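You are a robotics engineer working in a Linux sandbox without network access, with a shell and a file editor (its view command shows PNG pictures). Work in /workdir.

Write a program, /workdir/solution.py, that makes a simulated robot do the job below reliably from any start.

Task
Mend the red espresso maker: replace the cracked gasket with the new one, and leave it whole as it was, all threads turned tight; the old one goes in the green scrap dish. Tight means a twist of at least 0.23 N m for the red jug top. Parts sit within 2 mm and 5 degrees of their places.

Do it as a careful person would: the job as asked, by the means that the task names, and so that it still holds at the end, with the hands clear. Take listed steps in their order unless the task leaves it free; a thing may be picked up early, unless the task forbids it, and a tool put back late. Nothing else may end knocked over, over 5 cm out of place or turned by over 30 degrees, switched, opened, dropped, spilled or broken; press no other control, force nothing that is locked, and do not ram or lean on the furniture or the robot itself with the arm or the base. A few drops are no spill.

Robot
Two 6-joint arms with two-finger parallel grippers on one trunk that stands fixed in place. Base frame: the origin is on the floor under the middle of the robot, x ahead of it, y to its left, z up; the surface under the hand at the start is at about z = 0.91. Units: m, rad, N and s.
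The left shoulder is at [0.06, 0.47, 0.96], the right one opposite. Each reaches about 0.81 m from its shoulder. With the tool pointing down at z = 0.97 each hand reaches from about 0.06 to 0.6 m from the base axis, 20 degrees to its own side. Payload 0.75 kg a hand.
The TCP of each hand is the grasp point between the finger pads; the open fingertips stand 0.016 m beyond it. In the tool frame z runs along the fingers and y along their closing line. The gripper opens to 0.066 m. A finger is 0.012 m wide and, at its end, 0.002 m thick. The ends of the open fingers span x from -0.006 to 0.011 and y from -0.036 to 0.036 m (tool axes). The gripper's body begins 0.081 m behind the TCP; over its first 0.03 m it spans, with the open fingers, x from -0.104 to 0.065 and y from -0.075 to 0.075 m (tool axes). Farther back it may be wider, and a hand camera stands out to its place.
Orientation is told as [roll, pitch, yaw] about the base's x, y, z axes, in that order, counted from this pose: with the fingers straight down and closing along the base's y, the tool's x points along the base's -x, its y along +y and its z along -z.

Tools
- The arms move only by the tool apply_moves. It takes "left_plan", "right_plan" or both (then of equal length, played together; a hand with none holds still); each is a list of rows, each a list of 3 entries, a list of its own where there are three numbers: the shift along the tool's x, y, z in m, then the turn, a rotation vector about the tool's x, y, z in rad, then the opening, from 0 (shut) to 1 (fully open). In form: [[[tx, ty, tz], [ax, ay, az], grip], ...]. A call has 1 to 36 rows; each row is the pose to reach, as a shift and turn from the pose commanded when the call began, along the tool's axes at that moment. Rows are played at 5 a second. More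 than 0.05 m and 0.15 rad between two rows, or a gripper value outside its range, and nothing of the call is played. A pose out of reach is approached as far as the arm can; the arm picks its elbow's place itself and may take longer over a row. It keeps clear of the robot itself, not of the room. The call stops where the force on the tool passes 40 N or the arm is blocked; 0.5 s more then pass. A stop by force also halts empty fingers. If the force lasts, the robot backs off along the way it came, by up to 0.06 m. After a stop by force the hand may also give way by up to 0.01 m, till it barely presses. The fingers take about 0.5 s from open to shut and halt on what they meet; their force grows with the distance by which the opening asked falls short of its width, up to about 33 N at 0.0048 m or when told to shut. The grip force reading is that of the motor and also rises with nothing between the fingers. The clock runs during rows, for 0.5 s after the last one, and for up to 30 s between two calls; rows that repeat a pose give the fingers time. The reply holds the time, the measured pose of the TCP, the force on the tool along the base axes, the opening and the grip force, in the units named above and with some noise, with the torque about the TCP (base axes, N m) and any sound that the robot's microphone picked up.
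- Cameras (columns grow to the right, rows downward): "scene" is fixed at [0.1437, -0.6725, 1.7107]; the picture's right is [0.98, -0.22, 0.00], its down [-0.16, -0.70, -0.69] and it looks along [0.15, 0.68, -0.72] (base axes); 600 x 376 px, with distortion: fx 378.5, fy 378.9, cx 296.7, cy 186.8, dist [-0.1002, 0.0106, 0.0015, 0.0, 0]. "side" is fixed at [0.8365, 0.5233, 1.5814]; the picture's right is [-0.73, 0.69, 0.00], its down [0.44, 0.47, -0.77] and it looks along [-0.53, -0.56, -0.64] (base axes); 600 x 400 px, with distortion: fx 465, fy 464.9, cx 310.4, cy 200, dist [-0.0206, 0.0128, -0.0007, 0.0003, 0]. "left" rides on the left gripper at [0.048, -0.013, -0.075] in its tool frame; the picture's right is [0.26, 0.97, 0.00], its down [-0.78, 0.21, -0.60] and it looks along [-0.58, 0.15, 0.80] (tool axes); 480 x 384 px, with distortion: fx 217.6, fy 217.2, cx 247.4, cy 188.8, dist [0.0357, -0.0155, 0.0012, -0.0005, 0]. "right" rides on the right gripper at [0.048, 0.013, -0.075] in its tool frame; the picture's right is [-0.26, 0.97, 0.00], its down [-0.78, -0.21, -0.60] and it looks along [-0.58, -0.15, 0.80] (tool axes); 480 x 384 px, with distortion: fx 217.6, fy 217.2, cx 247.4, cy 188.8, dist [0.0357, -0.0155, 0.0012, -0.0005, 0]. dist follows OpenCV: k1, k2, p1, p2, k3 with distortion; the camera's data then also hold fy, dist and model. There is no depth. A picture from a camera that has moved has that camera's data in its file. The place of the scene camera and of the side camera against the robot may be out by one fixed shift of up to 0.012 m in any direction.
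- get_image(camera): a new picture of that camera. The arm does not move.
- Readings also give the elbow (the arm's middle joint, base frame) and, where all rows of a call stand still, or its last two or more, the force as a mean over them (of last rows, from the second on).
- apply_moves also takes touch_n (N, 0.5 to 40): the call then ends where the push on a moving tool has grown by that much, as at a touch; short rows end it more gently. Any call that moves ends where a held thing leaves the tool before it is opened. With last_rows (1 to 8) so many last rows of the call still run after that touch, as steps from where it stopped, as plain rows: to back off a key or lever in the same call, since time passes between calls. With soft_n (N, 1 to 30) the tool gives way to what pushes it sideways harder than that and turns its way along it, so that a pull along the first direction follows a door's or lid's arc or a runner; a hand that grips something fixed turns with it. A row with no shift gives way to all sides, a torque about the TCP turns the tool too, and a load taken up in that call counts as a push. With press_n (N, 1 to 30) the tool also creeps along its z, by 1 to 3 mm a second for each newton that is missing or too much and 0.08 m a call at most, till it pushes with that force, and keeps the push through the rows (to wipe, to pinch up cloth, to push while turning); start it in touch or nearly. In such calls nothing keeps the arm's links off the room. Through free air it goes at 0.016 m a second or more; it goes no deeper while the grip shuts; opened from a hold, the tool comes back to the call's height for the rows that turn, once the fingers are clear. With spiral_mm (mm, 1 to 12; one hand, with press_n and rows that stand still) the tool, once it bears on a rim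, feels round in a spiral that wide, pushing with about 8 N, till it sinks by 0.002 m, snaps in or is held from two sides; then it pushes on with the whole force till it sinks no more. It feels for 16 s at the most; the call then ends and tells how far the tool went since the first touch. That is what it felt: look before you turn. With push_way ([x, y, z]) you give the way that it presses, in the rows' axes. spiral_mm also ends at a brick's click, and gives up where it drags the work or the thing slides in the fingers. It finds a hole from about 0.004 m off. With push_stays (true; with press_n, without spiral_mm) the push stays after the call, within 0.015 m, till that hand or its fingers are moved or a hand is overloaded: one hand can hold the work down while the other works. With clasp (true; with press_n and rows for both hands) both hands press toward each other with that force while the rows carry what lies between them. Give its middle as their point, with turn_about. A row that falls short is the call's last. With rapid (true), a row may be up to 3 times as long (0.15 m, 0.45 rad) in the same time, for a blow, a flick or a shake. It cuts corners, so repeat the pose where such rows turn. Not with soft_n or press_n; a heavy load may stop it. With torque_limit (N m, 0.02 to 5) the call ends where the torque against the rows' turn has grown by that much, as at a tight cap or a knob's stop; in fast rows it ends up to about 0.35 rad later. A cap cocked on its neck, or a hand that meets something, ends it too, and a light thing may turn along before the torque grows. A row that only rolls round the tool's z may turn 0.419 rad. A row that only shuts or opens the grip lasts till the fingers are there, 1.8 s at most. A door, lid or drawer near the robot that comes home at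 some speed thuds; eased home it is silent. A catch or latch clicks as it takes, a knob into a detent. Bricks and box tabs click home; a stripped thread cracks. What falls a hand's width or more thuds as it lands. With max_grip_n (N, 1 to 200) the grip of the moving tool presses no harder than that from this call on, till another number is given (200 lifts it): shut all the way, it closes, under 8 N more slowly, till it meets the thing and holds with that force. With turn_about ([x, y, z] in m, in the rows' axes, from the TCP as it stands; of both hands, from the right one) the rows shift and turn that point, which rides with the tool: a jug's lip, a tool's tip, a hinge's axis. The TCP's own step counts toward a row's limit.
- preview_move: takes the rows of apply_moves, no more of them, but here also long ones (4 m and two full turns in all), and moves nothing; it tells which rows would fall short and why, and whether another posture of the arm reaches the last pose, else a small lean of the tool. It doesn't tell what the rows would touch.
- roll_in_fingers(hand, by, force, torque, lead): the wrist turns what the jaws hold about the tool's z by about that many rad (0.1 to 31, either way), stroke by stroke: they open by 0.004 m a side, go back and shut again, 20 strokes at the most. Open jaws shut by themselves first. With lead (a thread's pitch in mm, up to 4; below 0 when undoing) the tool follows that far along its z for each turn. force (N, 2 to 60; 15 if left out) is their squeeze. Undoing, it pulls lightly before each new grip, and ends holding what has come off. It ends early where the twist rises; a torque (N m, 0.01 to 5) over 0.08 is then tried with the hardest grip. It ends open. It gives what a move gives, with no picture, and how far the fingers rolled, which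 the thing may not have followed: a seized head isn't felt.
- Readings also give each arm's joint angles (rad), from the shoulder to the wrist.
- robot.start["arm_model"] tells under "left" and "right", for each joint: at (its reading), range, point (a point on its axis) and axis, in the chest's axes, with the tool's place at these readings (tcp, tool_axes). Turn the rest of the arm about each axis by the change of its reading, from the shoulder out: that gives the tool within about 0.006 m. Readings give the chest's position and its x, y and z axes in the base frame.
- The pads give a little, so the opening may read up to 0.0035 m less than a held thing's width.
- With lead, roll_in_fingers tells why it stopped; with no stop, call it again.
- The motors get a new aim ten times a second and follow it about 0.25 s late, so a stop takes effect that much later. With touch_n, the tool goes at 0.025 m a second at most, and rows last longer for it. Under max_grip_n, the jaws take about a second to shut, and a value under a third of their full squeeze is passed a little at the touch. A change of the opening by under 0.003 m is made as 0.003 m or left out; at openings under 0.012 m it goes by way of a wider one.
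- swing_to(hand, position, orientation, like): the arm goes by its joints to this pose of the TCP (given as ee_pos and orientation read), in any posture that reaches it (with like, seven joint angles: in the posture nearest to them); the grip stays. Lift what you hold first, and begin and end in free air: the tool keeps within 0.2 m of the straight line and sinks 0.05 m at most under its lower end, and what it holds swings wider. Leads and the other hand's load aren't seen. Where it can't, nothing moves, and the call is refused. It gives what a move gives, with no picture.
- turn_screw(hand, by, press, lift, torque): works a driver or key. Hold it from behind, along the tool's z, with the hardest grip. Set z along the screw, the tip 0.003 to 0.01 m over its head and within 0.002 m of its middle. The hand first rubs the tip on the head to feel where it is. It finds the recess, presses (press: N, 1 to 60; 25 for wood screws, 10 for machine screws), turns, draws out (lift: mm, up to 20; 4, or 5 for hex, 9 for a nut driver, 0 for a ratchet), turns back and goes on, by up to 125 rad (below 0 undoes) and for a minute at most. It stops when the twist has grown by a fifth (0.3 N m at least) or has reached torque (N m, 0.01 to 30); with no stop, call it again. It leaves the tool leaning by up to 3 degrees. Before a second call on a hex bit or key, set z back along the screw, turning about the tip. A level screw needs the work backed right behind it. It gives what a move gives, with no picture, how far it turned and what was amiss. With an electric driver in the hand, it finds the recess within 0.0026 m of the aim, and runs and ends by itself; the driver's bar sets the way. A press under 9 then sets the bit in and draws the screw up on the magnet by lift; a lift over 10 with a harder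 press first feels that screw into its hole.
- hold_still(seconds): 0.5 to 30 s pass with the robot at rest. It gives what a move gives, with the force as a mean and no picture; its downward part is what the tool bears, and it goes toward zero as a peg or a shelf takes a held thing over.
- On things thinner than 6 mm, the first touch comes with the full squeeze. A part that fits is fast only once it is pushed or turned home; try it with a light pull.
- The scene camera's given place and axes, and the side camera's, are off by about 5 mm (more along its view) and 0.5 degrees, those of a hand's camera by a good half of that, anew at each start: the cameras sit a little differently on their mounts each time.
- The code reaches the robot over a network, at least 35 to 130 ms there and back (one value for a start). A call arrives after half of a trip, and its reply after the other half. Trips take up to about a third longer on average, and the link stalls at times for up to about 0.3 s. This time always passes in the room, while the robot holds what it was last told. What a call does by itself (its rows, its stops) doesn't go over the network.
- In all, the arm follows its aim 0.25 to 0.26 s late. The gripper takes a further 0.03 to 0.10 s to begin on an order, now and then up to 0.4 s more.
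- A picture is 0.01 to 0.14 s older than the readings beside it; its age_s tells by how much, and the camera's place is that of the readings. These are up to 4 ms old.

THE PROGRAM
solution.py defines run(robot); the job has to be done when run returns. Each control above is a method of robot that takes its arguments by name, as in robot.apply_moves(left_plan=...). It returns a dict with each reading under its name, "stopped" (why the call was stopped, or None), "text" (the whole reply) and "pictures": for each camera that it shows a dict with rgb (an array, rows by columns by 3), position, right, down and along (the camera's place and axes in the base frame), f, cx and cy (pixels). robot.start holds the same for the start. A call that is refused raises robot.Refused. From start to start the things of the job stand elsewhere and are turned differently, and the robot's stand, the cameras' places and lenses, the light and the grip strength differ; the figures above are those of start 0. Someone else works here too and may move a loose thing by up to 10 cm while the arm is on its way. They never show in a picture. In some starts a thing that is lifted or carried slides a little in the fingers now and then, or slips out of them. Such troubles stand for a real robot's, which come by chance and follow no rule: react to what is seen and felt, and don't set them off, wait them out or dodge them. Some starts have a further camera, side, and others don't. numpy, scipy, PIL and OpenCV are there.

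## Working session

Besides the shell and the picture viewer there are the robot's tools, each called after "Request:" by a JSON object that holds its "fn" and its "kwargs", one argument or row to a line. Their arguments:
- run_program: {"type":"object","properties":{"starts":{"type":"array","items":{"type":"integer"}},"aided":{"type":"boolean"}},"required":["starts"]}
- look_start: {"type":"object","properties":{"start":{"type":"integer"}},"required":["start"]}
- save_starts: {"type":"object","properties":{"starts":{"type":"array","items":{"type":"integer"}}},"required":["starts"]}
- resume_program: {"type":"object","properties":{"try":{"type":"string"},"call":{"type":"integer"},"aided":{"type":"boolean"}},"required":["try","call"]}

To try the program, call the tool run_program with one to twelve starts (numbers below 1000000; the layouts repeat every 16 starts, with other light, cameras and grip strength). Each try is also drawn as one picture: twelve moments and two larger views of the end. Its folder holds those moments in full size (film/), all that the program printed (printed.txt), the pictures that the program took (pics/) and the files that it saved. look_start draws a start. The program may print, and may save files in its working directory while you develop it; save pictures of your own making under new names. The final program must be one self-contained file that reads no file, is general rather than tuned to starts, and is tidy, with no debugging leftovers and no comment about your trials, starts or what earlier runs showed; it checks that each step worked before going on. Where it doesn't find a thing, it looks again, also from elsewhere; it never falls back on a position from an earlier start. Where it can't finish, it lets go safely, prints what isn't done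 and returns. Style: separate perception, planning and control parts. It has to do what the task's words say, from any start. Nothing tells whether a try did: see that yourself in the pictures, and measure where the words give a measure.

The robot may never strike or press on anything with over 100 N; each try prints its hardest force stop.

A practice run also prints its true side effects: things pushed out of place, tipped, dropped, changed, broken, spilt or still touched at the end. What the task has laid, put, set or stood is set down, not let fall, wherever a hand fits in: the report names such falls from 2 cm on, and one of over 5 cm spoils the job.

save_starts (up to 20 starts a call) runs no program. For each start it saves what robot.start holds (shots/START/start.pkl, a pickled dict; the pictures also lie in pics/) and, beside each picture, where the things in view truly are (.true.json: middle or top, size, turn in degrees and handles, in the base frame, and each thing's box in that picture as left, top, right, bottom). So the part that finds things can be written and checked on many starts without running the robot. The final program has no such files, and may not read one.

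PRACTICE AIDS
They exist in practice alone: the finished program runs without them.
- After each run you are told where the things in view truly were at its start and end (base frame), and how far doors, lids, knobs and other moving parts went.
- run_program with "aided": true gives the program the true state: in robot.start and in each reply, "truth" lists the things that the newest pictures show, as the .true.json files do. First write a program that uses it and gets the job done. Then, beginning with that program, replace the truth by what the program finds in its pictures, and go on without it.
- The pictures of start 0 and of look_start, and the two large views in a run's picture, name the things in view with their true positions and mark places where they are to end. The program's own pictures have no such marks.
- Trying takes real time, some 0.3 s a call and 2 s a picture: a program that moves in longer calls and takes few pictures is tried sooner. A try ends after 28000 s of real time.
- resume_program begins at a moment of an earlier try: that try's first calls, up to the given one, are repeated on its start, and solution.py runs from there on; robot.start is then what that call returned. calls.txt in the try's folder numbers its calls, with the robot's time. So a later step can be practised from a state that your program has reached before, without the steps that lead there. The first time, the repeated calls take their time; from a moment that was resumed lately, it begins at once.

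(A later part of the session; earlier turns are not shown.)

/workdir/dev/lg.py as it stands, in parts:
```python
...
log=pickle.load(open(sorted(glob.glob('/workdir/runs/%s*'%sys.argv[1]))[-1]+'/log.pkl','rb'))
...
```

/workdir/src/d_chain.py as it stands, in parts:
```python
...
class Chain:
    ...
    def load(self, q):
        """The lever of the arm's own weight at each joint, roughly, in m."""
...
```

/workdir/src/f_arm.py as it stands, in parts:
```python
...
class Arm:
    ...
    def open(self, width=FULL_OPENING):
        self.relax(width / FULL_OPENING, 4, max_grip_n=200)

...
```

```bash
cd /workdir; sort -k2 -n /tmp/mem.log | tail -1; for s in 16 23 24 25 29 31 17 20 21 30; do echo == $s; grep -E "centre|jug height|CRANK .* 4[0-9]?:|CRANK [345][0-9]:|tight|VERDICT|settle False" runs/052_start$s/log.txt | awk '/centre/{c=1} c' | grep -v "CRANK -\?[0-9]:" | sed -E 's/CRANK.* (2[0-9]:[0-9]+ 1[0-9]:)/CRANK \1/' | cut -c1-150 | awk '/centre/{printf "%s ", $0; next} {print}' | sed -E 's/[0-9]+ centre/c/g'; done
```

```text
05:59:06 2408
== 16
c 0.0562 c 0.0545 [ 0.33 -0.1   0.35 -6.38  6.8   9.37] c 0.0560 c 0.0545 [-0.03  0.48 -0.06 -4.04 25.31 -1.53] 246 == STEP 6 screw the jug on tight pics 47 699s clock 371.4000
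269 jug height 0.0010
348 CRANK 20:17 18:20 15:22 12:26 9:27 7:35 2:06 0:11 -1:32 -1:49 -1:69
348 tight 0.7311 0.0005
348 VERDICT False -1.0000
425 jug height 0.0004
c 0.0565 c 0.0553 [-0.21 -0.29  0.19 -5.14 -0.1  -0.07] c 0.0563 c 0.0545 [-0.49 -0.45  0.72  2.29 23.45  0.19] 508 jug height 0.0010
593 CRANK 20:04 17:11 14:06 11:07 8:09 6:07 3:18 1:26 0:37 0:44 -1:55
593 tight 1.5795 0.0003
593 VERDICT True 0.0000
== 23
c 0.0563 c 0.0546 [  0.49   0.07   0.46  -3.58  -5.06 -14.96] c 0.0563 c 0.0546 [-2.13 -0.67 -0.27  1.9  17.48  0.19] 319 == STEP 6 screw the jug on tight pics 56 912s clock 511.5000
356 jug height 0.0007
445 CRANK 21:14 18:07 17:18 14:18 11:22 9:28 3:04 1:09 1:42 1:74
445 tight 1.2038 -0.0006
445 VERDICT False 0.0000
521 jug height 0.0000
c 0.0556 c 0.0546 [  0.66  -0.62   0.2   -1.16   1.74 -15.72] c 0.0563 c 0.0546 [ -0.82   0.1    0.55  -0.16  17.3  -21.32] 598 jug height 0.0008
690 CRANK 22:09 19:10 17:12 14:11 13:24 10:21 7:25 4:31 2:36 -1:33 -4:34 -4:73
690 tight -2.6153 -0.0007
690 VERDICT True -4.0000
705 jug height 0.0000
== 24
c 0.0567 c 0.0556 [ 0.51 -0.35 -0.31  1.53  1.29  0.24] c 0.0567 c 0.0554 [-0.61 -0.06  0.78  0.36 18.18  8.92] 286 == STEP 6 screw the jug on tight pics 58 877s clock 445.2000
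329 jug height 0.0009
416 CRANK 20:23 17:19 14:19 11:12 9:31 7:26 5:40 3:37 0:34 -1:51
416 tight 0.0752 -0.0005
416 VERDICT True -1.0000
431 jug height -0.0000
515 jug height -0.0001
c 0.0565 c 0.0554 [ 0.12  0.04  0.73 -3.09  0.16  0.14] c 0.0561 c 0.0554 [-1.02 -0.11  0.28  0.39 19.48 -6.73] c 0.0561 c 0.0554 [ 0.06  0.08  0.83 -1.74  0.07  0.1 ] c 0.0561 c 0.0554 [-0.89 -0.1   0.04 -3.49 22.71 -1.15] 620 jug height 0.0007
702 CRANK 21:15 18:17 16:22 13:28 10:22 8:31 5:34 2:26 2:59
702 tight 1.9854 -0.0001
702 VERDICT True 1.0000
== 25
c 0.0566 c 0.0558 [-0.05  0.03  0.7  -6.01  0.87  1.32] c 0.0566 c 0.0558 [-0.62 -0.12 -0.34  3.31 21.85 -2.13] 417 == STEP 6 screw the jug on tight pics 68 1205s clock 622.5000
441 jug height 0.0009
549 CRANK 20:04 18:07 15:09 13:22 11:28 8:30 6:37 1:06 -2:05 -6:03 -7:24 -7:54
549 tight -5.4261 -0.0003
549 VERDICT False -7.0000
637 jug height 0.0003
c 0.0566 c 0.0558 [-0.16 -0.23 -0.43 -6.85  0.93  6.82] c 0.0566 c 0.0558 [-1.17 -0.25  0.54 -1.28 17.71  1.67] 714 jug height 0.0010
807 CRANK 21:04 18:05 16:06 14:26 12:32 9:29 7:26 4:27 -1:03 -3:06 -6:06 -6:36 -6:52
807 tight -5.2092 -0.0002
807 VERDICT False -6.0000
885 jug height 0.0004
c 0.0562 c 0.0558 [-0.25 -0.24  0.14  8.42 -1.31 -3.53] c 0.0562 c 0.0554 [-0.42  0.03  0.84  1.58 19.38 20.97] 979 jug height 0.0009
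1071 CRANK 22:13 19:18 16:18 13:18 11:23 8:21 6:34 3:32 0:37 0:57
1071 tight 0.2558 -0.0007
1071 VERDICT True -1.0000
1085 jug height 0.0000
== 29
c 0.0568 c 0.0554 [-0.04 -0.52  0.38  0.7  -0.08 25.82] c 0.0568 c 0.0554 [ 0.59 -0.1  -0.38  3.22 23.43 23.17] 353 == STEP 6 screw the jug on tight pics 69 1003s clock 530.4000
377 jug height 0.0010
463 CRANK 20:04 18:03 16:12 13:09 12:24 6:01 4:05 2:07 -1:06 -5:03 -7:05 -10:04 -13:05 -16:04 -18:04 -19:05
463 tight -17.0747 -0.0008
463 VERDICT False -19.0000
515 CRANK -10:06 -3:11 4:06 10:24 18:04 24:08 31:08 49:05 55:09
542 jug height 0.0002
c 0.0568 c 0.0554 [-0.99 -0.4   0.34 -1.63 -0.32 -0.75] c 0.0568 c 0.0554 [-0.88  0.11  0.51 -6.66 15.53 -1.8 ] 629 jug height 0.0009
728 CRANK 20:10 18:07 15:09 14:11 12:23 7:04 4:01 4:29 1:28 -1:29 -3:45 -3:45 -3:47 -3:59
728 tight -1.9584 -0.0004
728 VERDICT True -3.0000
741 jug height 0.0011
== 31
c 0.0561 c 0.0547 [ 0.18 -0.28  0.35 -5.03  1.62 -2.41] c 0.0561 c 0.0547 [-0.34 -0.5  -0.33  2.36 16.69 -1.22] 258 == STEP 6 screw the jug on tight pics 50 729s clock 398.5000
c 0.0561 c 0.0547 [-0.1  -0.04  0.43 -1.64  0.75 -0.7 ] c 0.0561 c 0.0547 [-1.28  0.12  0.59  2.25 15.19 -1.59] 339 jug height 0.0011
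431 CRANK 21:15 18:16 16:24 13:24 10:24 9:32 6:34 4:36 0:27 0:42 -1:59
431 tight 1.2708 -0.0005
431 VERDICT True 0.0000
505 jug height -0.0001
c 0.0564 c 0.0551 [ 0.01 -0.75  0.33 -5.86  0.23  6.03] c 0.0564 c 0.0554 [ 0.43 -0.1  -0.57 -0.07 22.35  4.01] 569 jug height 0.0010
648 CRANK 22:15 19:20 16:16 14:21 11:27 8:25 7:27 4:36 2:37 1:57
648 tight 3.1698 -0.0005
648 VERDICT True 1.0000
== 17
c 0.0564 c 0.0548 [-0.08  0.37  0.86 -0.9   7.22 -6.58] c 0.0564 c 0.0548 [ 0.58 -0.08  0.81 -0.12 27.15 24.61] 356 == STEP 6 screw the jug on tight pics 65 1167s clock 556.6000
403    settle False 30 [-0.7  0.9  2.5] mm [ 0.1  0.1 -0.1] deg
405 jug height 0.0016
501 CRANK 22:11 19:10 16:06 13:09 10:10 7:05 3:02 1:00 -2:02 -5:03 -7:04 -10:08 -13:07 -16:05 -19:03
501 tight -18.3526 -0.0003
501 VERDICT False -19.0000
559 CRANK -13:32 -5:09 2:11 7:31 15:23 22:07 29:06 47:07 53:07
583 jug height -0.0003
c 0.0568 c 0.0550 [ 0.12  0.51  0.16 -6.12 -3.71  4.23] c 0.0566 c 0.0552 [ 0.08  0.08  0.51  0.03 26.19 -0.38] 677 jug height 0.0004
759    settle False 20 [-0.8  0.4 -0.2] mm [-0.6  0.  -0.1] deg
801 CRANK 22:19 19:19 16:14 15:32 12:32 8:15 5:09 2:09 -2:04 -4:10 -8:04 -9:15 -12:12 -16:05 -18:14
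801 tight -17.0009 -0.0007
801 VERDICT False -18.0000
882 CRANK -10:08 -7:37 -1:35 7:16 13:30 20:20 27:15 45:06 51:05
909 jug height 0.0012
934 jug height -0.0000
c 0.0568 c 0.0556 [-0.07  0.12  0.51 -8.15  2.33  0.36] c 0.0568 c 0.0556 [ 0.37  0.12 -0.43 -0.46 23.26  9.02] 1008 jug height 0.0008
1059 jug height -0.0000
1122 CRANK 20:17 17:17 14:14 12:23 9:24 9:23 7:24 6:24 5:23 3:37 1:31 -2:44 -1:29
1168 tight -1.1965 -0.0009
1168 VERDICT False -1.0000
1182 jug height 0.0014
1275 jug height 0.0001
c 0.0568 c 0.0556 [-0.84 -0.   -0.22  5.63  3.68  6.25] c 0.0568 c 0.0556 [-0.03 -0.29 -0.14 -0.01 21.58  3.78] 1351 jug height 0.0014
1452 CRANK 21:11 18:08 16:18 13:21 12:33 9:12 8:31 6:31 2:06 0:19 -3:10 -3:45 -4:50
1452 tight -2.2017 -0.0001
1452 VERDICT False -4.0000
1533 jug height 0.0001
c 0.0566 c 0.0556 [ 0.67 -0.37 -0.04 -4.49  1.07 -1.03] c 0.0564 c 0.0556 [ -0.32  -0.08  -0.18  -2.04  20.6  -23.07] 1598 jug height 0.0015
1713 CRANK 21:15 18:23 15:14 13:26 10:33 7:27 5:41 2:42 1:60
1713 tight 2.4898 -0.0002
1713 VERDICT True 1.0000
1728 jug height 0.0010
== 20
c 0.0564 c 0.0549 [ 0.17  0.35  0.74 -3.66 11.07 -2.54] c 0.0564 c 0.0547 [-0.43 -0.43  0.21  3.29 24.76 -1.21] 270 == STEP 6 screw the jug on tight pics 54 778s clock 404.0000
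295 jug height 0.0012
383 CRANK 22:08 19:13 17:12 13:14 12:26 11:26 8:24 5:33 3:35 0:36 -2:45 -2:77
383 tight -1.4871 -0.0006
383 VERDICT True -2.0000
463 jug height -0.0002
c 0.0564 c 0.0546 [-0.39  0.06  0.45 -0.67  1.66 -0.32] c 0.0568 c 0.0546 [-0.38 -0.34  0.15  2.7  17.08 -0.92] 535 jug height 0.0013
619 CRANK 21:08 17:04 14:03 12:17 10:21 7:31 5:35 2:28 -1:32 0:69
619 tight 0.0911 -0.0007
619 VERDICT True -1.0000
634 jug height 0.0004
== 21
c 0.0566 c 0.0547 [  0.     0.14   0.31   0.13   5.83 -13.11] c 0.0569 c 0.0550 [ -0.27   0.05   0.68   0.34  19.46 -26.3 ] 301 == STEP 6 screw the jug on tight pics 52 815s clock 452.3000
328 jug height 0.0012
409 CRANK 23:18 19:07 17:14 14:17 12:25 9:24 7:35 4:32 1:26 -1:33 0:52
409 tight 1.7346 -0.0006
409 VERDICT True 0.0000
484 jug height -0.0000
c 0.0559 c 0.0557 [ -0.53  -0.26  -0.02 -12.03  -6.58   2.87] c 0.0559 c 0.0554 [ -1.62  -0.13   0.4    0.63  19.73 -10.26] 542 jug height 0.0009
630 CRANK 21:14 19:23 15:11 13:27 11:38 8:36 6:37 3:39 -1:18 -4:15 -7:22 -7:55
630 tight -4.4527 -0.0009
630 VERDICT False -8.0000
708 jug height 0.0002
c 0.0566 c 0.0554 [  0.01  -0.03   0.69  -1.86   0.11 -23.29] c 0.0566 c 0.0554 [-0.54 -0.11  0.69  1.56 18.28 13.36] 773 jug height 0.0014
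856 CRANK 20:08 18:11 14:04 11:04 10:23 7:22 6:32 2:15 -2:10 -4:12 -7:14 -8:46 -8:55
856 tight -7.5559 -0.0009
856 VERDICT False -8.0000
936 jug height -0.0002
c 0.0562 c 0.0554 [ -0.21   0.25   0.55   0.46   0.39 -21.46] c 0.0564 c 0.0554 [ 0.6  -0.18 -0.38 -0.08 19.19 36.4 ] 1016 jug height 0.0008
1100 CRANK 21:26 17:17 15:31 12:26 10:35 7:31 4:41 1:35 -1:42 -2:87
1100 tight -0.3452 -0.0007
1100 VERDICT True -1.0000
1116 jug height 0.0001
== 30
c 0.0568 c 0.0554 [ -0.26   0.47  -0.22  -7.43  -4.93 -14.43] c 0.0568 c 0.0554 [-0.06  0.27  0.14 -0.72 24.03 -0.78] 299 == STEP 6 screw the jug on tight pics 59 870s clock 454.0000
320 jug height 0.0010
412 CRANK 22:07 18:02 15:02 12:03 10:03 7:05 3:02 1:12 -2:02 -5:03 -8:12 -11:12 -14:04 -16:10 -19:06 -20:10
412 tight -19.8266 -0.0011
412 VERDICT False -20.0000
526 jug height 0.0004
c 0.0568 c 0.0554 [ -0.46  -0.22   0.7    0.96  -2.01 -23.04] c 0.0568 c 0.0551 [ -0.06  -0.03   0.75  -1.96  25.04 -18.14] 586 jug height 0.0009
635 jug height 0.0000
694 CRANK 23:09 19:08 18:09 15:11 13:13 11:22 8:21 5:32 3:28 1:36 0:49 -1:57
694 tight 1.7145 -0.0008
694 VERDICT True 0.0000
713 jug height 0.0000
```

```bash
cd /workdir; cut -c1-190 runs/052_start26/log.txt; echo; sed -n '/STEP 2/,$p' runs/052_start28/log.txt | cut -c1-190; grep -h likeness runs/052_*/log.txt | awk '{printf "%s/%s/%s ", $3, $4, $5}'
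```

```text
0 == STEP 0 find the things pics 0 0s clock 0.0000
14 size 0.9991 0.9273
14 == STEP 1 take the jug off pics 7 50s clock 18.7000
14 setup left (350.0 105.0 h0.0 t0.0 y45) 78.0000
14 carry jug left True (350.0 105.0 h0.0 t0.0 y45)
30 jug height 0.0000
50 holder 0.0623
86 CRANK 6:33 13:18 20:16 28:03 35:06 52:06 69:09 72:12
86 twirl 4.8823 0.0989 -0.0001
90 likeness 40 0.4307 0.3522
94 STOPPED stopped in row 4 (left hand): the force on the tool passed its limit at 60 N (the readings are from after the stop); the commanded pose is now the mea
100 jug height 0.0031
102 SETBACK the arm was stopped with the jug
107 SETBACK the jug has moved
117 twirl 0.6000 0.0890 -0.0004
121 likeness 40 0.3024 0.4626
126 valve (344.2 89.3 h0.0 t0.0 y57) -0.4630
126 setup left (344.2 89.3 h0.0 t0.0 y57) 84.0000
143 holder 0.0631
166 CRANK 8:04 15:01 22:07 29:03 36:07 52:11 69:14 72:09
166 SETBACK the jug does not come off
181 twirl 4.3942 0.1787 -0.0011
196 twirl 4.3942 0.1446 -0.0022
200 likeness 40 0.9965 -0.3362
207 jug height 0.0008
211 == STEP 2 lay the filter plate aside pics 45 711s clock 313.4000
211 carry plate left True (365.0 375.0 h3.1 t0.0 y90)
228 == STEP 3 put the cracked gasket in the dish pics 49 758s clock 340.0000
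242 pinch 0.0006 0.0618 0.0623 0.0050 13.5000
249 pinch 0.0003 0.0623 0.0624 0.0048 13.3000
253 carry old gasket left True (462.0 254.0 h7.5 t0.0 y75)
273 == STEP 4 fit the new gasket pics 57 855s clock 404.1000
273 carry new gasket left True (335.1 89.3 h62.5 t0.0 y66)
296 == STEP 5 put the filter plate back pics 62 918s clock 438.0000
296 carry plate left True (334.8 89.0 h64.4 t0.0 y51)
310    recheck boiler False (334.8 89.0 h0.0 t0.0 y51) T [0.334, 0.092, 0.939] y-101.0 t0 [0.91, 0.968]
316 SETBACK the boiler is not where it was
320 carry plate left True (335.4 89.0 h64.4 t0.0 y51)
346 SETBACK the filter plate does not lie in its seat
346 carry plate left True (335.0 89.4 h64.4 t0.0 y51)
365    recheck plate False (334.1 85.0 h66.0 t3.8 y51) T [0.354, 0.063, 0.991] y-107.0 t1 [0.988, 0.994]
365    recheck boiler False (335.0 89.4 h0.0 t0.0 y51) T [0.333, 0.091, 0.939] y-101.0 t0 [0.91, 0.968]
371 SETBACK the boiler is not where it was
373 carry plate left True (335.0 89.4 h64.4 t0.0 y51)
385    recheck plate False (334.7 83.9 h66.2 t3.2 y51) T [0.354, 0.062, 0.99] y-106.0 t3 [0.986, 0.994]
385    recheck boiler False (335.0 89.4 h0.0 t0.0 y51) T [0.333, 0.091, 0.939] y-101.0 t0 [0.91, 0.968]
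393 SETBACK the boiler is not where it was
395 carry plate left True (335.0 89.4 h64.4 t0.0 y51)
413    recheck plate False (334.3 83.6 h65.9 t4.2 y50) T [0.354, 0.063, 0.99] y-107.0 t0 [0.987, 0.993]
413    recheck boiler False (335.0 89.4 h0.0 t0.0 y51) T [0.333, 0.091, 0.939] y-101.0 t0 [0.91, 0.968]
419 SETBACK the boiler is not where it was
422 carry plate left True (335.0 89.4 h64.4 t0.0 y51)
433    recheck plate False (334.7 83.9 h66.1 t4.2 y50) T [0.353, 0.063, 0.991] y-106.0 t1 [0.988, 0.994]
433    recheck boiler False (335.0 89.4 h0.0 t0.0 y51) T [0.333, 0.091, 0.939] y-101.0 t0 [0.91, 0.968]
439 SETBACK the boiler is not where it was
439 == TROUBLE the boiler is not where it was
439 TIME 1292 cpu 58 {'swing_to': 152, 'get_image': 128, 'apply_moves': 935}

198 == STEP 2 lay the filter plate aside pics 38 655s clock 298.8000
198 carry plate right True (485.0 -210.0 h3.1 t0.0 y-75)
219    settle True 15 [ 0.7 -0.6 -0. ] mm [ 0.3 -0.5 -0.1] deg
229 == STEP 3 put the cracked gasket in the dish pics 42 737s clock 345.8000
241 pinch 0.0006 0.0620 0.0623 0.0049 11.6000
245 carry old gasket right False (500.0 -15.0 h3.5 t0.0 y-165)
248 SETBACK the old gasket has moved
248 carry old gasket right False (500.0 -15.0 h3.5 t0.0 y-165)
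250 SETBACK the old gasket has moved
250 carry old gasket right False (365.0 75.0 h3.5 t0.0 y75)
253 SETBACK the old gasket has moved
253 carry old gasket right False (515.0 0.0 h3.5 t0.0 y60)
256 SETBACK the old gasket has moved
256 carry old gasket right False (500.0 -15.0 h3.5 t0.0 y-165)
259 SETBACK the old gasket has moved
259 carry old gasket right False (500.0 -15.0 h3.5 t0.0 y-165)
264 SETBACK the old gasket has moved
264 == TROUBLE the old gasket has moved
264 TIME 815 cpu 37 {'swing_to': 117, 'get_image': 78, 'apply_moves': 560}
40/0.9944/-0.3761 40/0.9937/-0.3609 40/0.5911/0.0832 40/0.4717/0.1087 40/0.9957/-0.1679 40/0.9982/-0.0598 40/0.6191/0.2204 40/0.9976/-0.1506 40/0.9904/-0.0681 40/0.9906/-0.1197 40/0.9911/-0.1482 40/0.9895/-0.1598 40/0.9946/-0.2886 40/0.9886/-0.1633 40/0.9752/-0.2539 40/0.9882/-0.3746 40/0.9943/-0.2207 40/0.9875/0.2028 40/0.3546/0.3172 40/0.4495/0.3958 40/0.9934/-0.2451 40/0.9953/-0.1656 40/0.3016/0.6235 40/0.9912/-0.2276 40/0.9781/-0.3157 40/0.9930/-0.1826 40/0.4307/0.3522 40/0.3024/0.4626 40/0.9965/-0.3362 40/0.4236/0.4299 40/0.9959/-0.2485 40/0.9905/-0.2124 40/0.9971/-0.2182 40/0.4518/0.5478 40/0.9971/-0.1248 40/0.5171/0.5721 40/0.9977/-0.0756 40/0.9943/-0.2245 40/0.9940/-0.2365 
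```

```bash
cd /workdir; cat dev/lg.py; python3 - <<'E'
import pickle, numpy as np
np.set_printoptions(suppress=True, linewidth=200, precision=4)
for run, lo, hi in (('052_start26', 84, 104), ('052_start24', 72, 82), ('052_start24', 113, 118)):
    print(run)
    for n, name, k, r in pickle.load(open('runs/%s/log.pkl' % run, 'rb')):
        if lo <= n <= hi and 'left_ee_pos' in r:
            t = [t for t in r.get('truth') or [] if 'red jug' in t['name']]
            print(n, name, k if name != 'swing_to' else '', r['left_ee_pos'], r['left_force'], r['left_opening'], np.array(r['left_joint angles']), t and (t[0]['foot_top_z'], t[0]['tilt']), (r['stopped'] or '')[:40])
E
```

```text
import pickle,sys,glob
log=pickle.load(open(sorted(glob.glob('/workdir/runs/%s*'%sys.argv[1]))[-1]+'/log.pkl','rb'))
for n,name,k,r in log:
    if int(sys.argv[2])<=n<=int(sys.argv[3]):
        h=sys.argv[4] if len(sys.argv)>4 else 'left'
        if h=='text': print(n,name,k,r['text'])
        else: print(n,name[:5],{a:b for a,b in k.items() if a in('max_grip_n','camera','hand','touch_n')},r.get('clock'),r.get(h+'_ee_pos'),'F',r.get(h+'_force'),'T',r.get(h+'_torque'),'o',r.get(h+'_opening'),r.get(h+'_grasp_force'),'q',r.get(h+'_joint angles'))
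052_start26
84 apply_moves {} [0.3476, 0.1058, 1.0709] [2.1, -1.8, 1.1] 0.033 [ 0.911  0.398  0.     0.983 -0.019  1.77  -2.47 ] ([0.96, 1.067], 0) 
85 apply_moves {'max_grip_n': 200} [0.3477, 0.1059, 1.0709] [0.6, -2.2, 0.4] 0.015 [ 0.911  0.398  0.     0.983 -0.021  1.768 -2.47 ] ([0.96, 1.067], 0) 
86 apply_moves {} [0.3474, 0.1101, 1.0707] [-4.3, 6.7, 8.9] 0.0153 [ 0.908  0.394  0.     0.988 -0.023  1.78   2.403] ([0.963, 1.071], 0) 
87 apply_moves {} [0.3473, 0.1102, 1.0706] [4.4, -7.2, 7.9] 0.0153 [ 0.906  0.394  0.     0.988 -0.023  1.78   2.405] ([0.963, 1.071], 0) 
89 apply_moves {} [0.3473, 0.1104, 1.085] [-7.3, 9.5, -8.9] 0.0153 [ 0.906  0.415  0.     0.906 -0.023  1.85   2.405] ([0.977, 1.085], 1) 
91 swing_to  [0.3475, 0.1102, 1.0852] [-4.7, 6.6, -7.0] 0.0153 [ 0.906  0.417  0.     0.902 -0.023  1.852  2.405] ([0.977, 1.086], 1) 
92 apply_moves {} [0.3645, 0.3883, 1.0708] [4.4, -5.4, 10.2] 0.0153 [ 0.269 -0.166  0.     1.721 -0.01   1.557  0.089] ([0.963, 1.073], 1) 
94 apply_moves {} [0.3637, 0.3862, 1.0705] [-1.4, -1.6, 8.9] 0.0154 [ 0.283 -0.232  0.     1.794 -0.021  1.449  0.108] ([0.963, 1.071], 0) stopped in row 4 (left hand): the force 
95 swing_to  [0.3642, 0.3857, 1.0709] [2.2, -1.3, 6.8] 0.0153 [ 0.283 -0.227  0.     1.787 -0.019  1.457  0.11 ] ([0.963, 1.071], 0) 
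96 apply_moves {} [0.3474, 0.1068, 1.0917] [-6.8, 9.9, -9.7] 0.0153 [ 0.911  0.449  0.     0.829 -0.024  1.902  2.412] ([0.976, 1.096], 6) 
97 apply_moves {} [0.3464, 0.1086, 1.0745] [7.8, -10.2, 1.2] 0.0153 [ 0.916  0.401  0.     0.965 -0.037  1.799  2.412] ([0.96, 1.079], 6) 
98 apply_moves {} [0.3462, 0.1074, 1.0769] [2.6, -2.8, -1.0] 0.0153 [ 0.916  0.4    0.     0.958 -0.031  1.798  2.412] ([0.962, 1.082], 6) 
99 apply_moves {} [0.3463, 0.1056, 1.0739] [-4.6, 4.6, 6.8] 0.0153 [ 0.918  0.408  0.     0.956 -0.03   1.796  2.412] ([0.96, 1.078], 5) 
101 apply_moves {'max_grip_n': 200} [0.3462, 0.1049, 1.073] [1.4, -1.2, -0.8] 0.0332 [ 0.918  0.41   0.     0.956 -0.028  1.796  2.412] ([0.963, 1.07], 0) 
102 apply_moves {} [0.346, 0.105, 1.0997] [-7.0, 9.3, -6.8] 0.0332 [ 0.918  0.445  0.     0.808 -0.028  1.909  2.412] ([0.963, 1.07], 0) 
103 swing_to  [0.3462, 0.1048, 1.1] [-5.0, 7.3, -4.7] 0.0332 [ 0.918  0.445  0.     0.805 -0.028  1.909  2.412] ([0.963, 1.07], 0) 
104 swing_to  [0.2924, 0.1758, 1.1534] [4.6, -7.3, 4.3] 0.0332 [ 0.916  0.126  0.     1.096 -0.03   1.939  2.41 ] ([0.963, 1.07], 0) 
052_start24
72 apply_moves {} [0.3469, 0.1565, 1.074] [1.9, -2.3, 2.4] 0.0151 [0.829 0.23  0.    1.222 0.    1.686 2.471] ([0.963, 1.071], 0) 
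74 apply_moves {} [0.347, 0.1562, 1.0892] [-6.4, 6.3, -9.2] 0.0151 [0.829 0.25  0.    1.143 0.    1.759 2.471] ([0.978, 1.086], 1) 
76 swing_to  [0.3473, 0.1558, 1.0896] [-4.9, 4.5, -6.4] 0.0151 [0.829 0.251 0.    1.14  0.    1.759 2.471] ([0.979, 1.086], 0) 
77 apply_moves {} [0.3387, 0.2673, 1.0741] [3.7, -6.0, 5.9] 0.0151 [ 0.62  -0.058  0.     1.593  0.017  1.593  0.126] ([0.963, 1.071], 1) 
79 apply_moves {} [0.3352, 0.2696, 1.0714] [-4.1, 2.9, -3.3] 0.0153 [ 0.623 -0.15   0.     1.709  0.01   1.45   0.131] ([0.963, 1.072], 1) stopped in row 4 (left hand): the force 
80 swing_to  [0.3351, 0.2697, 1.0714] [0.0, 0.0, -2.1] 0.0151 [ 0.623 -0.15   0.     1.709  0.01   1.45   0.131] ([0.963, 1.072], 1) 
81 apply_moves {} [0.3476, 0.1658, 1.0962] [-5.6, 6.1, -9.2] 0.0151 [ 0.815  0.232  0.     1.147 -0.002  1.777  2.239] ([0.981, 1.101], 6) 
82 apply_moves {} [0.3475, 0.1546, 1.0962] [-1.0, 1.6, -3.7] 0.0151 [ 0.833  0.267  0.     1.096 -0.002  1.796  2.475] ([0.981, 1.101], 6) 
052_start24
114 apply_moves {'max_grip_n': 200} [0.3469, 0.1407, 1.0719] [2.8, -1.5, 0.0] 0.0332 [0.853 0.293 0.    1.138 0.002 1.731 0.318] ([0.964, 1.071], 0) 
115 apply_moves {} [0.3462, 0.1411, 1.0986] [-5.8, 7.4, -5.7] 0.0332 [0.853 0.312 0.    1.019 0.002 1.833 0.318] ([0.964, 1.071], 0) 
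118 swing_to  [0.3462, 0.1411, 1.0997] [-5.4, 5.9, -4.4] 0.0332 [0.853 0.314 0.    1.012 0.002 1.836 0.318] ([0.964, 1.071], 0) 
```

```bash
cd /workdir; ls; ls dev src; wc -l src/*.py; cat dev/mk.sh; cat dev/hook2.py; cat dev/x11.py
```

```text
__pycache__
dev
pics
runs
shots
solution.py
src
start0
dev:
b1.py
b2.py
b3.py
base.py
ck.py
common.py
crank.py
dj.py
e1.py
e10.py
e11.py
e12.py
e13.py
e14.py
e15.py
e16.py
e17.py
e18.py
e19.py
e2.py
e20.py
e21.py
e22.py
e23.py
e3.py
e4.py
e5.py
e6.py
e7.py
e8.py
e9.py
en.py
en2.py
en3.py
f1.py
fq.py
gk.py
h1.py
hm.py
hm2.py
hook.py
hook2.py
hook2_old.py
j1.py
j2.py
jt.py
k1.py
k2.py
kin.py
lay.py
lg.py
lib.py
loc.py
mk.sh
mont.py
ov.py
p1.py
p2.py
pl.py
pl2.py
r1.py
r2.py
r3.py
r4.py
s1.py
s2.py
s3.py
s4.py
s5.py
s6.py
show.sh
sp.py
src_explore
src_v1
src_v2
surv0.pkl
surv1.pkl
surv10.pkl
surv11.pkl
surv12.pkl
surv13.pkl
surv14.pkl
surv15.pkl
surv2.pkl
surv3.pkl
surv4.pkl
surv5.pkl
surv6.pkl
surv7.pkl
surv8.pkl
surv9.pkl
sv.py
sv2.py
sv3.py
t1.py
t2.py
t3.py
t4.py
t5.py
t6.py
t7.py
t8.py
th.py
tj.py
tr.py
ts.py
tt.py
tw.py
v1.py
v2.py
v3.py
va.py
views.py
vw.py
world0.pkl
world1.pkl
world10.pkl
world11.pkl
world12.pkl
world13.pkl
world14.pkl
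world15.pkl
world2.pkl
world3.pkl
world4.pkl
world5.pkl
world6.pkl
world7.pkl
world8.pkl
world9.pkl
x1.py
x10.py
x11.py
x2.py
x3.py
x4.py
x5.py
x6.py
x7.py
x8.py
x9.py
zp.py
zt.py

src:
a_geometry.py
b_counter.py
c_things.py
c_world.py
d_chain.py
e_plans.py
f_arm.py
g_hands.py
h_job.py
   149 src/a_geometry.py
   320 src/b_counter.py
   394 src/c_things.py
   212 src/c_world.py
   129 src/d_chain.py
   391 src/e_plans.py
   235 src/f_arm.py
   266 src/g_hands.py
   373 src/h_job.py
  2469 total
#!/bin/bash
# mk.sh VERBOSE [RESUME] [LAST] [extra file]
cd /workdir
(cat src/*.py; echo "VERBOSE = ${1:-0}; RESUME = ${2:-None}; LAST = ${3:-99}"; cat dev/hook2.py; [ -n "$4" ] && cat $4) > solution.py
python3 -m py_compile solution.py && python3 -m pyflakes solution.py 2>/dev/null | head
import pickle, time, glob, traceback, sys
np.set_printoptions(suppress=True, linewidth=200, precision=4)
class Logged:
    def __init__(s, robot):
        s.r = robot; s.start = robot.start; s.Refused = robot.Refused; s.n = 0; s.pics = 0; s.truth = s.start.get('truth'); s.log = []
    def __getattr__(s, name):
        if name.startswith('__'): raise AttributeError(name)
        def f(**k):
            s.n += 1; s.pics += name == 'get_image'
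            t0 = time.time(); r = getattr(s.r, name)(**k); SPENT[name] = SPENT.get(name, 0) + time.time() - t0
            s.log.append((s.n, name, {a: b for a, b in k.items() if 'plan' not in a}, {a: b for a, b in r.items() if a != 'pictures'}))
            if r.get('truth'): s.truth = r['truth']
            if r.get('stopped'): say('STOPPED', r['stopped'][:150])
            t = r.get('text', '')
            for line in t.splitlines():
                if 'sound' in line.lower() or 'heard' in line.lower() or 'microphone' in line.lower(): say('SOUND', line[:150])
            return r
        return f
    def __getstate__(s): return {'n': s.n, 'pics': s.pics}
    def __setstate__(s, d): s.__dict__.update(d)
ROBOT = None; VIEWS = []; SPENT = {}
def fmt(step): return '%s mm %s deg' % ((step[:3] * 1000).round(1), np.degrees(step[3:]).round(1))
def fpose(P): return '(%.1f %.1f h%.1f t%.1f y%.0f)' % (P.p[0] * 1000, P.p[1] * 1000, P.height * 1000, math.degrees(P.tilt), math.degrees(P.yaw))
CRANK = []
def T_(key): return ([t for t in (ROBOT.truth or []) if key in t['name']] or [None])[0]
def tw(): return (T_('red jug top')['yaw'] - T_('two-cup boiler')['yaw'] + 90) % 360 - 90 if T_('red jug top') and T_('two-cup boiler') else 999
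def say(*a):
    if a[0] == 'crank': CRANK.append('%d:%02d' % (tw(), a[1] * 100)); return
    if CRANK: line = ' '.join(CRANK); CRANK.clear(); say('CRANK', line)
    line = ' '.join(str(x) for x in [ROBOT.n if ROBOT else ''] + [fpose(x) if isinstance(x, Pose) else '%.4f' % x if isinstance(x, float) else x for x in a])
    if not ROBOT: print(line); return
    open('log.txt', 'a').write(line + '\n')
    if a[0] in LOUD: print(line[:200], flush=True)
LOUD = ('SETBACK', '== TROUBLE', 'STOPPED', 'SOUND', 'NOT SEALED', '== DONE', 'VERDICT')
TRUE_NAMES = {'jug': 'red jug top', 'boiler': 'two-cup boiler', 'plate': 'plate', 'old gasket': 'cracked', 'new gasket': 'new gasket', 'dish': 'dish', 'box': 'box'}
def truth(name):
    for t in (ROBOT.truth or []) if ROBOT else []:
        if TRUE_NAMES[name] in t['name']: return 'T %s y%s t%s %s' % (t.get('centre'), t.get('yaw'), t.get('tilt'), t.get('foot_top_z'))
    return ''
def _wrap(cls, name, after):
    old = getattr(cls, name)
    def new(self, *a, **k):
        n = ROBOT.n if ROBOT else 0; r = old(self, *a, **k); after(self, a, r, n); return r
    setattr(cls, name, new)
def _look(arm, a, v, n):
    v.n = ROBOT.n; v.truth = ROBOT.truth; v.tool = arm.pose; c = View.__new__(View); c.__dict__.update(view_state(v)); pickle.dump(to_plain(c, {}), open('views.pk', 'ab'))
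    if not v.located: say('   not located', arm.hand)
_wrap(Arm, 'look', _look)
_wrap(Arm, 'settle', lambda arm, a, r, n: (VERBOSE or not r or ROBOT.n - n > 9) and say('   settle', r, ROBOT.n - n, fmt(arm.miss(a[0], *a[2:3]))))
_wrap(Arm, 'shut', lambda arm, a, r, n: VERBOSE and say('   shut', r))
_wrap(World, 'recheck', lambda w, a, r, n: (VERBOSE or not r) and say('   recheck', a[0], r, w.places[a[0]], truth(a[0])))
_wrap(World, 'align', lambda w, a, r, n: (VERBOSE or not r) and say('   align', r, w.places['boiler'], truth('boiler')))
_wrap(World, 'sight_held', lambda w, a, r, n: (VERBOSE or not r) and say('   held', a[0], r, 'guess', a[2], truth(a[0])))
def view_state(v): return {k: x for k, x in v.__dict__.items() if k not in ('smooth', 'light', 'colour')}
def view_restore(v, d):
    v.__dict__.update(d); v.smooth = cv2.GaussianBlur(v.rgb.astype(np.float32), (0, 0), 0.6); v.light = v.smooth.mean(2); v.colour = v.smooth / (v.level * np.exp(v.tint))
View.__getstate__ = view_state; View.__setstate__ = view_restore
class Dumper(pickle.Pickler):
    def persistent_id(s, o): return o.__name__ if isinstance(o, type) and globals().get(o.__name__) is o else None
class Loader(pickle.Unpickler):
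    def persistent_load(s, n): return globals()[n]
def _flat(o): return (_make, (type(o).__name__,), o.__getstate__() if type(o).__name__ in ('View', 'Logged') else o.__dict__)
def to_plain(o, memo):
    n = type(o).__name__
    if id(o) in memo: return memo[id(o)]
    if globals().get(n) is type(o):
        if isinstance(o, tuple): return {'__tuple': n, 'v': [to_plain(x, memo) for x in o]}
        r = memo[id(o)] = {'__class': n}
        d = o.__getstate__() if n in ('View', 'Logged') else o.__dict__
        r['d'] = {k: (None if n == 'Link' and k == 'readings' else to_plain(x, memo)) for k, x in d.items()}; return r
    if isinstance(o, dict):
        r = memo[id(o)] = {}; r.update({k: to_plain(x, memo) for k, x in o.items()}); return r
    if isinstance(o, list): return [to_plain(x, memo) for x in o]
    return o
def from_plain(o, memo):
    if id(o) in memo: return memo[id(o)]
    if isinstance(o, dict):
        if '__tuple' in o: return globals()[o['__tuple']](*[from_plain(x, memo) for x in o['v']])
        if '__class' in o:
            c = globals()[o['__class']]; r = memo[id(o)] = c.__new__(c); d = {k: from_plain(x, memo) for k, x in o['d'].items()}
            r.__setstate__(d) if o['__class'] in ('View', 'Logged') else r.__dict__.update(d); return r
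        r = memo[id(o)] = {}; r.update({k: from_plain(x, memo) for k, x in o.items()}); return r
    if isinstance(o, list): return [from_plain(x, memo) for x in o]
    return o
def save(o, f): pickle.dump(to_plain(o, {}), open(f, 'wb'))
def fetch(f): return from_plain(pickle.load(open(f, 'rb')), {})
def run(robot):
    global ROBOT
    ROBOT = Logged(robot); t0 = time.time(); first = 0
    if RESUME and robot.start['clock'] > 1:
        import re
        for f in sorted(glob.glob('/workdir/runs/*/log.txt')):
            for m in re.finditer(r'== STEP (\d+) .* clock (\S+)', open(f).read()):
                if -0.1 < robot.start['clock'] - float(m[2]) < 4 and f.split('/')[3] in RESUME: first, folder = int(m[1]), f[:-8]
        print('RESUMED', folder, first); job = fetch(folder + '/state%d.pkl' % first)
        ROBOT.n = job.link.robot.n; job.link.robot = ROBOT; job.link.readings = robot.start
        job.world.__dict__.setdefault('home', job.__dict__.get('home')); job.hands.__dict__.setdefault('pinch_depth', 0.0002)
    else: job = Job(ROBOT)
    try:
        for k, (what, step) in list(enumerate(job.steps()))[first:LAST + 1]:
            say('== STEP', k, what, 'pics', ROBOT.pics, '%.0fs' % (time.time() - t0), 'clock', job.link.readings['clock']); save(job, 'state%d.pkl' % k); job.persist(step)
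        save(job, 'state%d.pkl' % (k + 1)); k < len(job.steps()) - 1 or job.withdraw(); say('== DONE', 'pics', ROBOT.pics, '%.0fs' % (time.time() - t0))
    except Trouble as e: say('== TROUBLE', e); print(''.join(traceback.format_tb(e.__traceback__)[-3:]))
    except Exception: traceback.print_exc(file=sys.stdout, limit=-4)
    finally:
        say('TIME %.0f cpu %.0f' % (time.time() - t0, time.process_time()), {a: round(b) for a, b in SPENT.items()})
        pickle.dump(ROBOT.log, open('log.pkl', 'wb')); save(job, 'stateX.pkl')
_off, _tighten = Job.take_jug_off, Job.tighten
FLAGS = {}
def take_jug_off(self):
    global OVERTURN
    if 'short' not in FLAGS:
        FLAGS['short'] = int(T_('two-cup boiler')['yaw']) % 2
        if FLAGS['short']:
            OVERTURN = -3.3
            try: return _off(self)
            finally: OVERTURN = 0.6
    return _off(self)
def tighten(self, overrun):
    ok = _tighten(self, overrun); say('VERDICT', ok, tw())
    if ok and 'forced' not in FLAGS: FLAGS['forced'] = 1; return False
    FLAGS['forced'] = 1
    return ok
Job.take_jug_off, Job.tighten = take_jug_off, tighten
```

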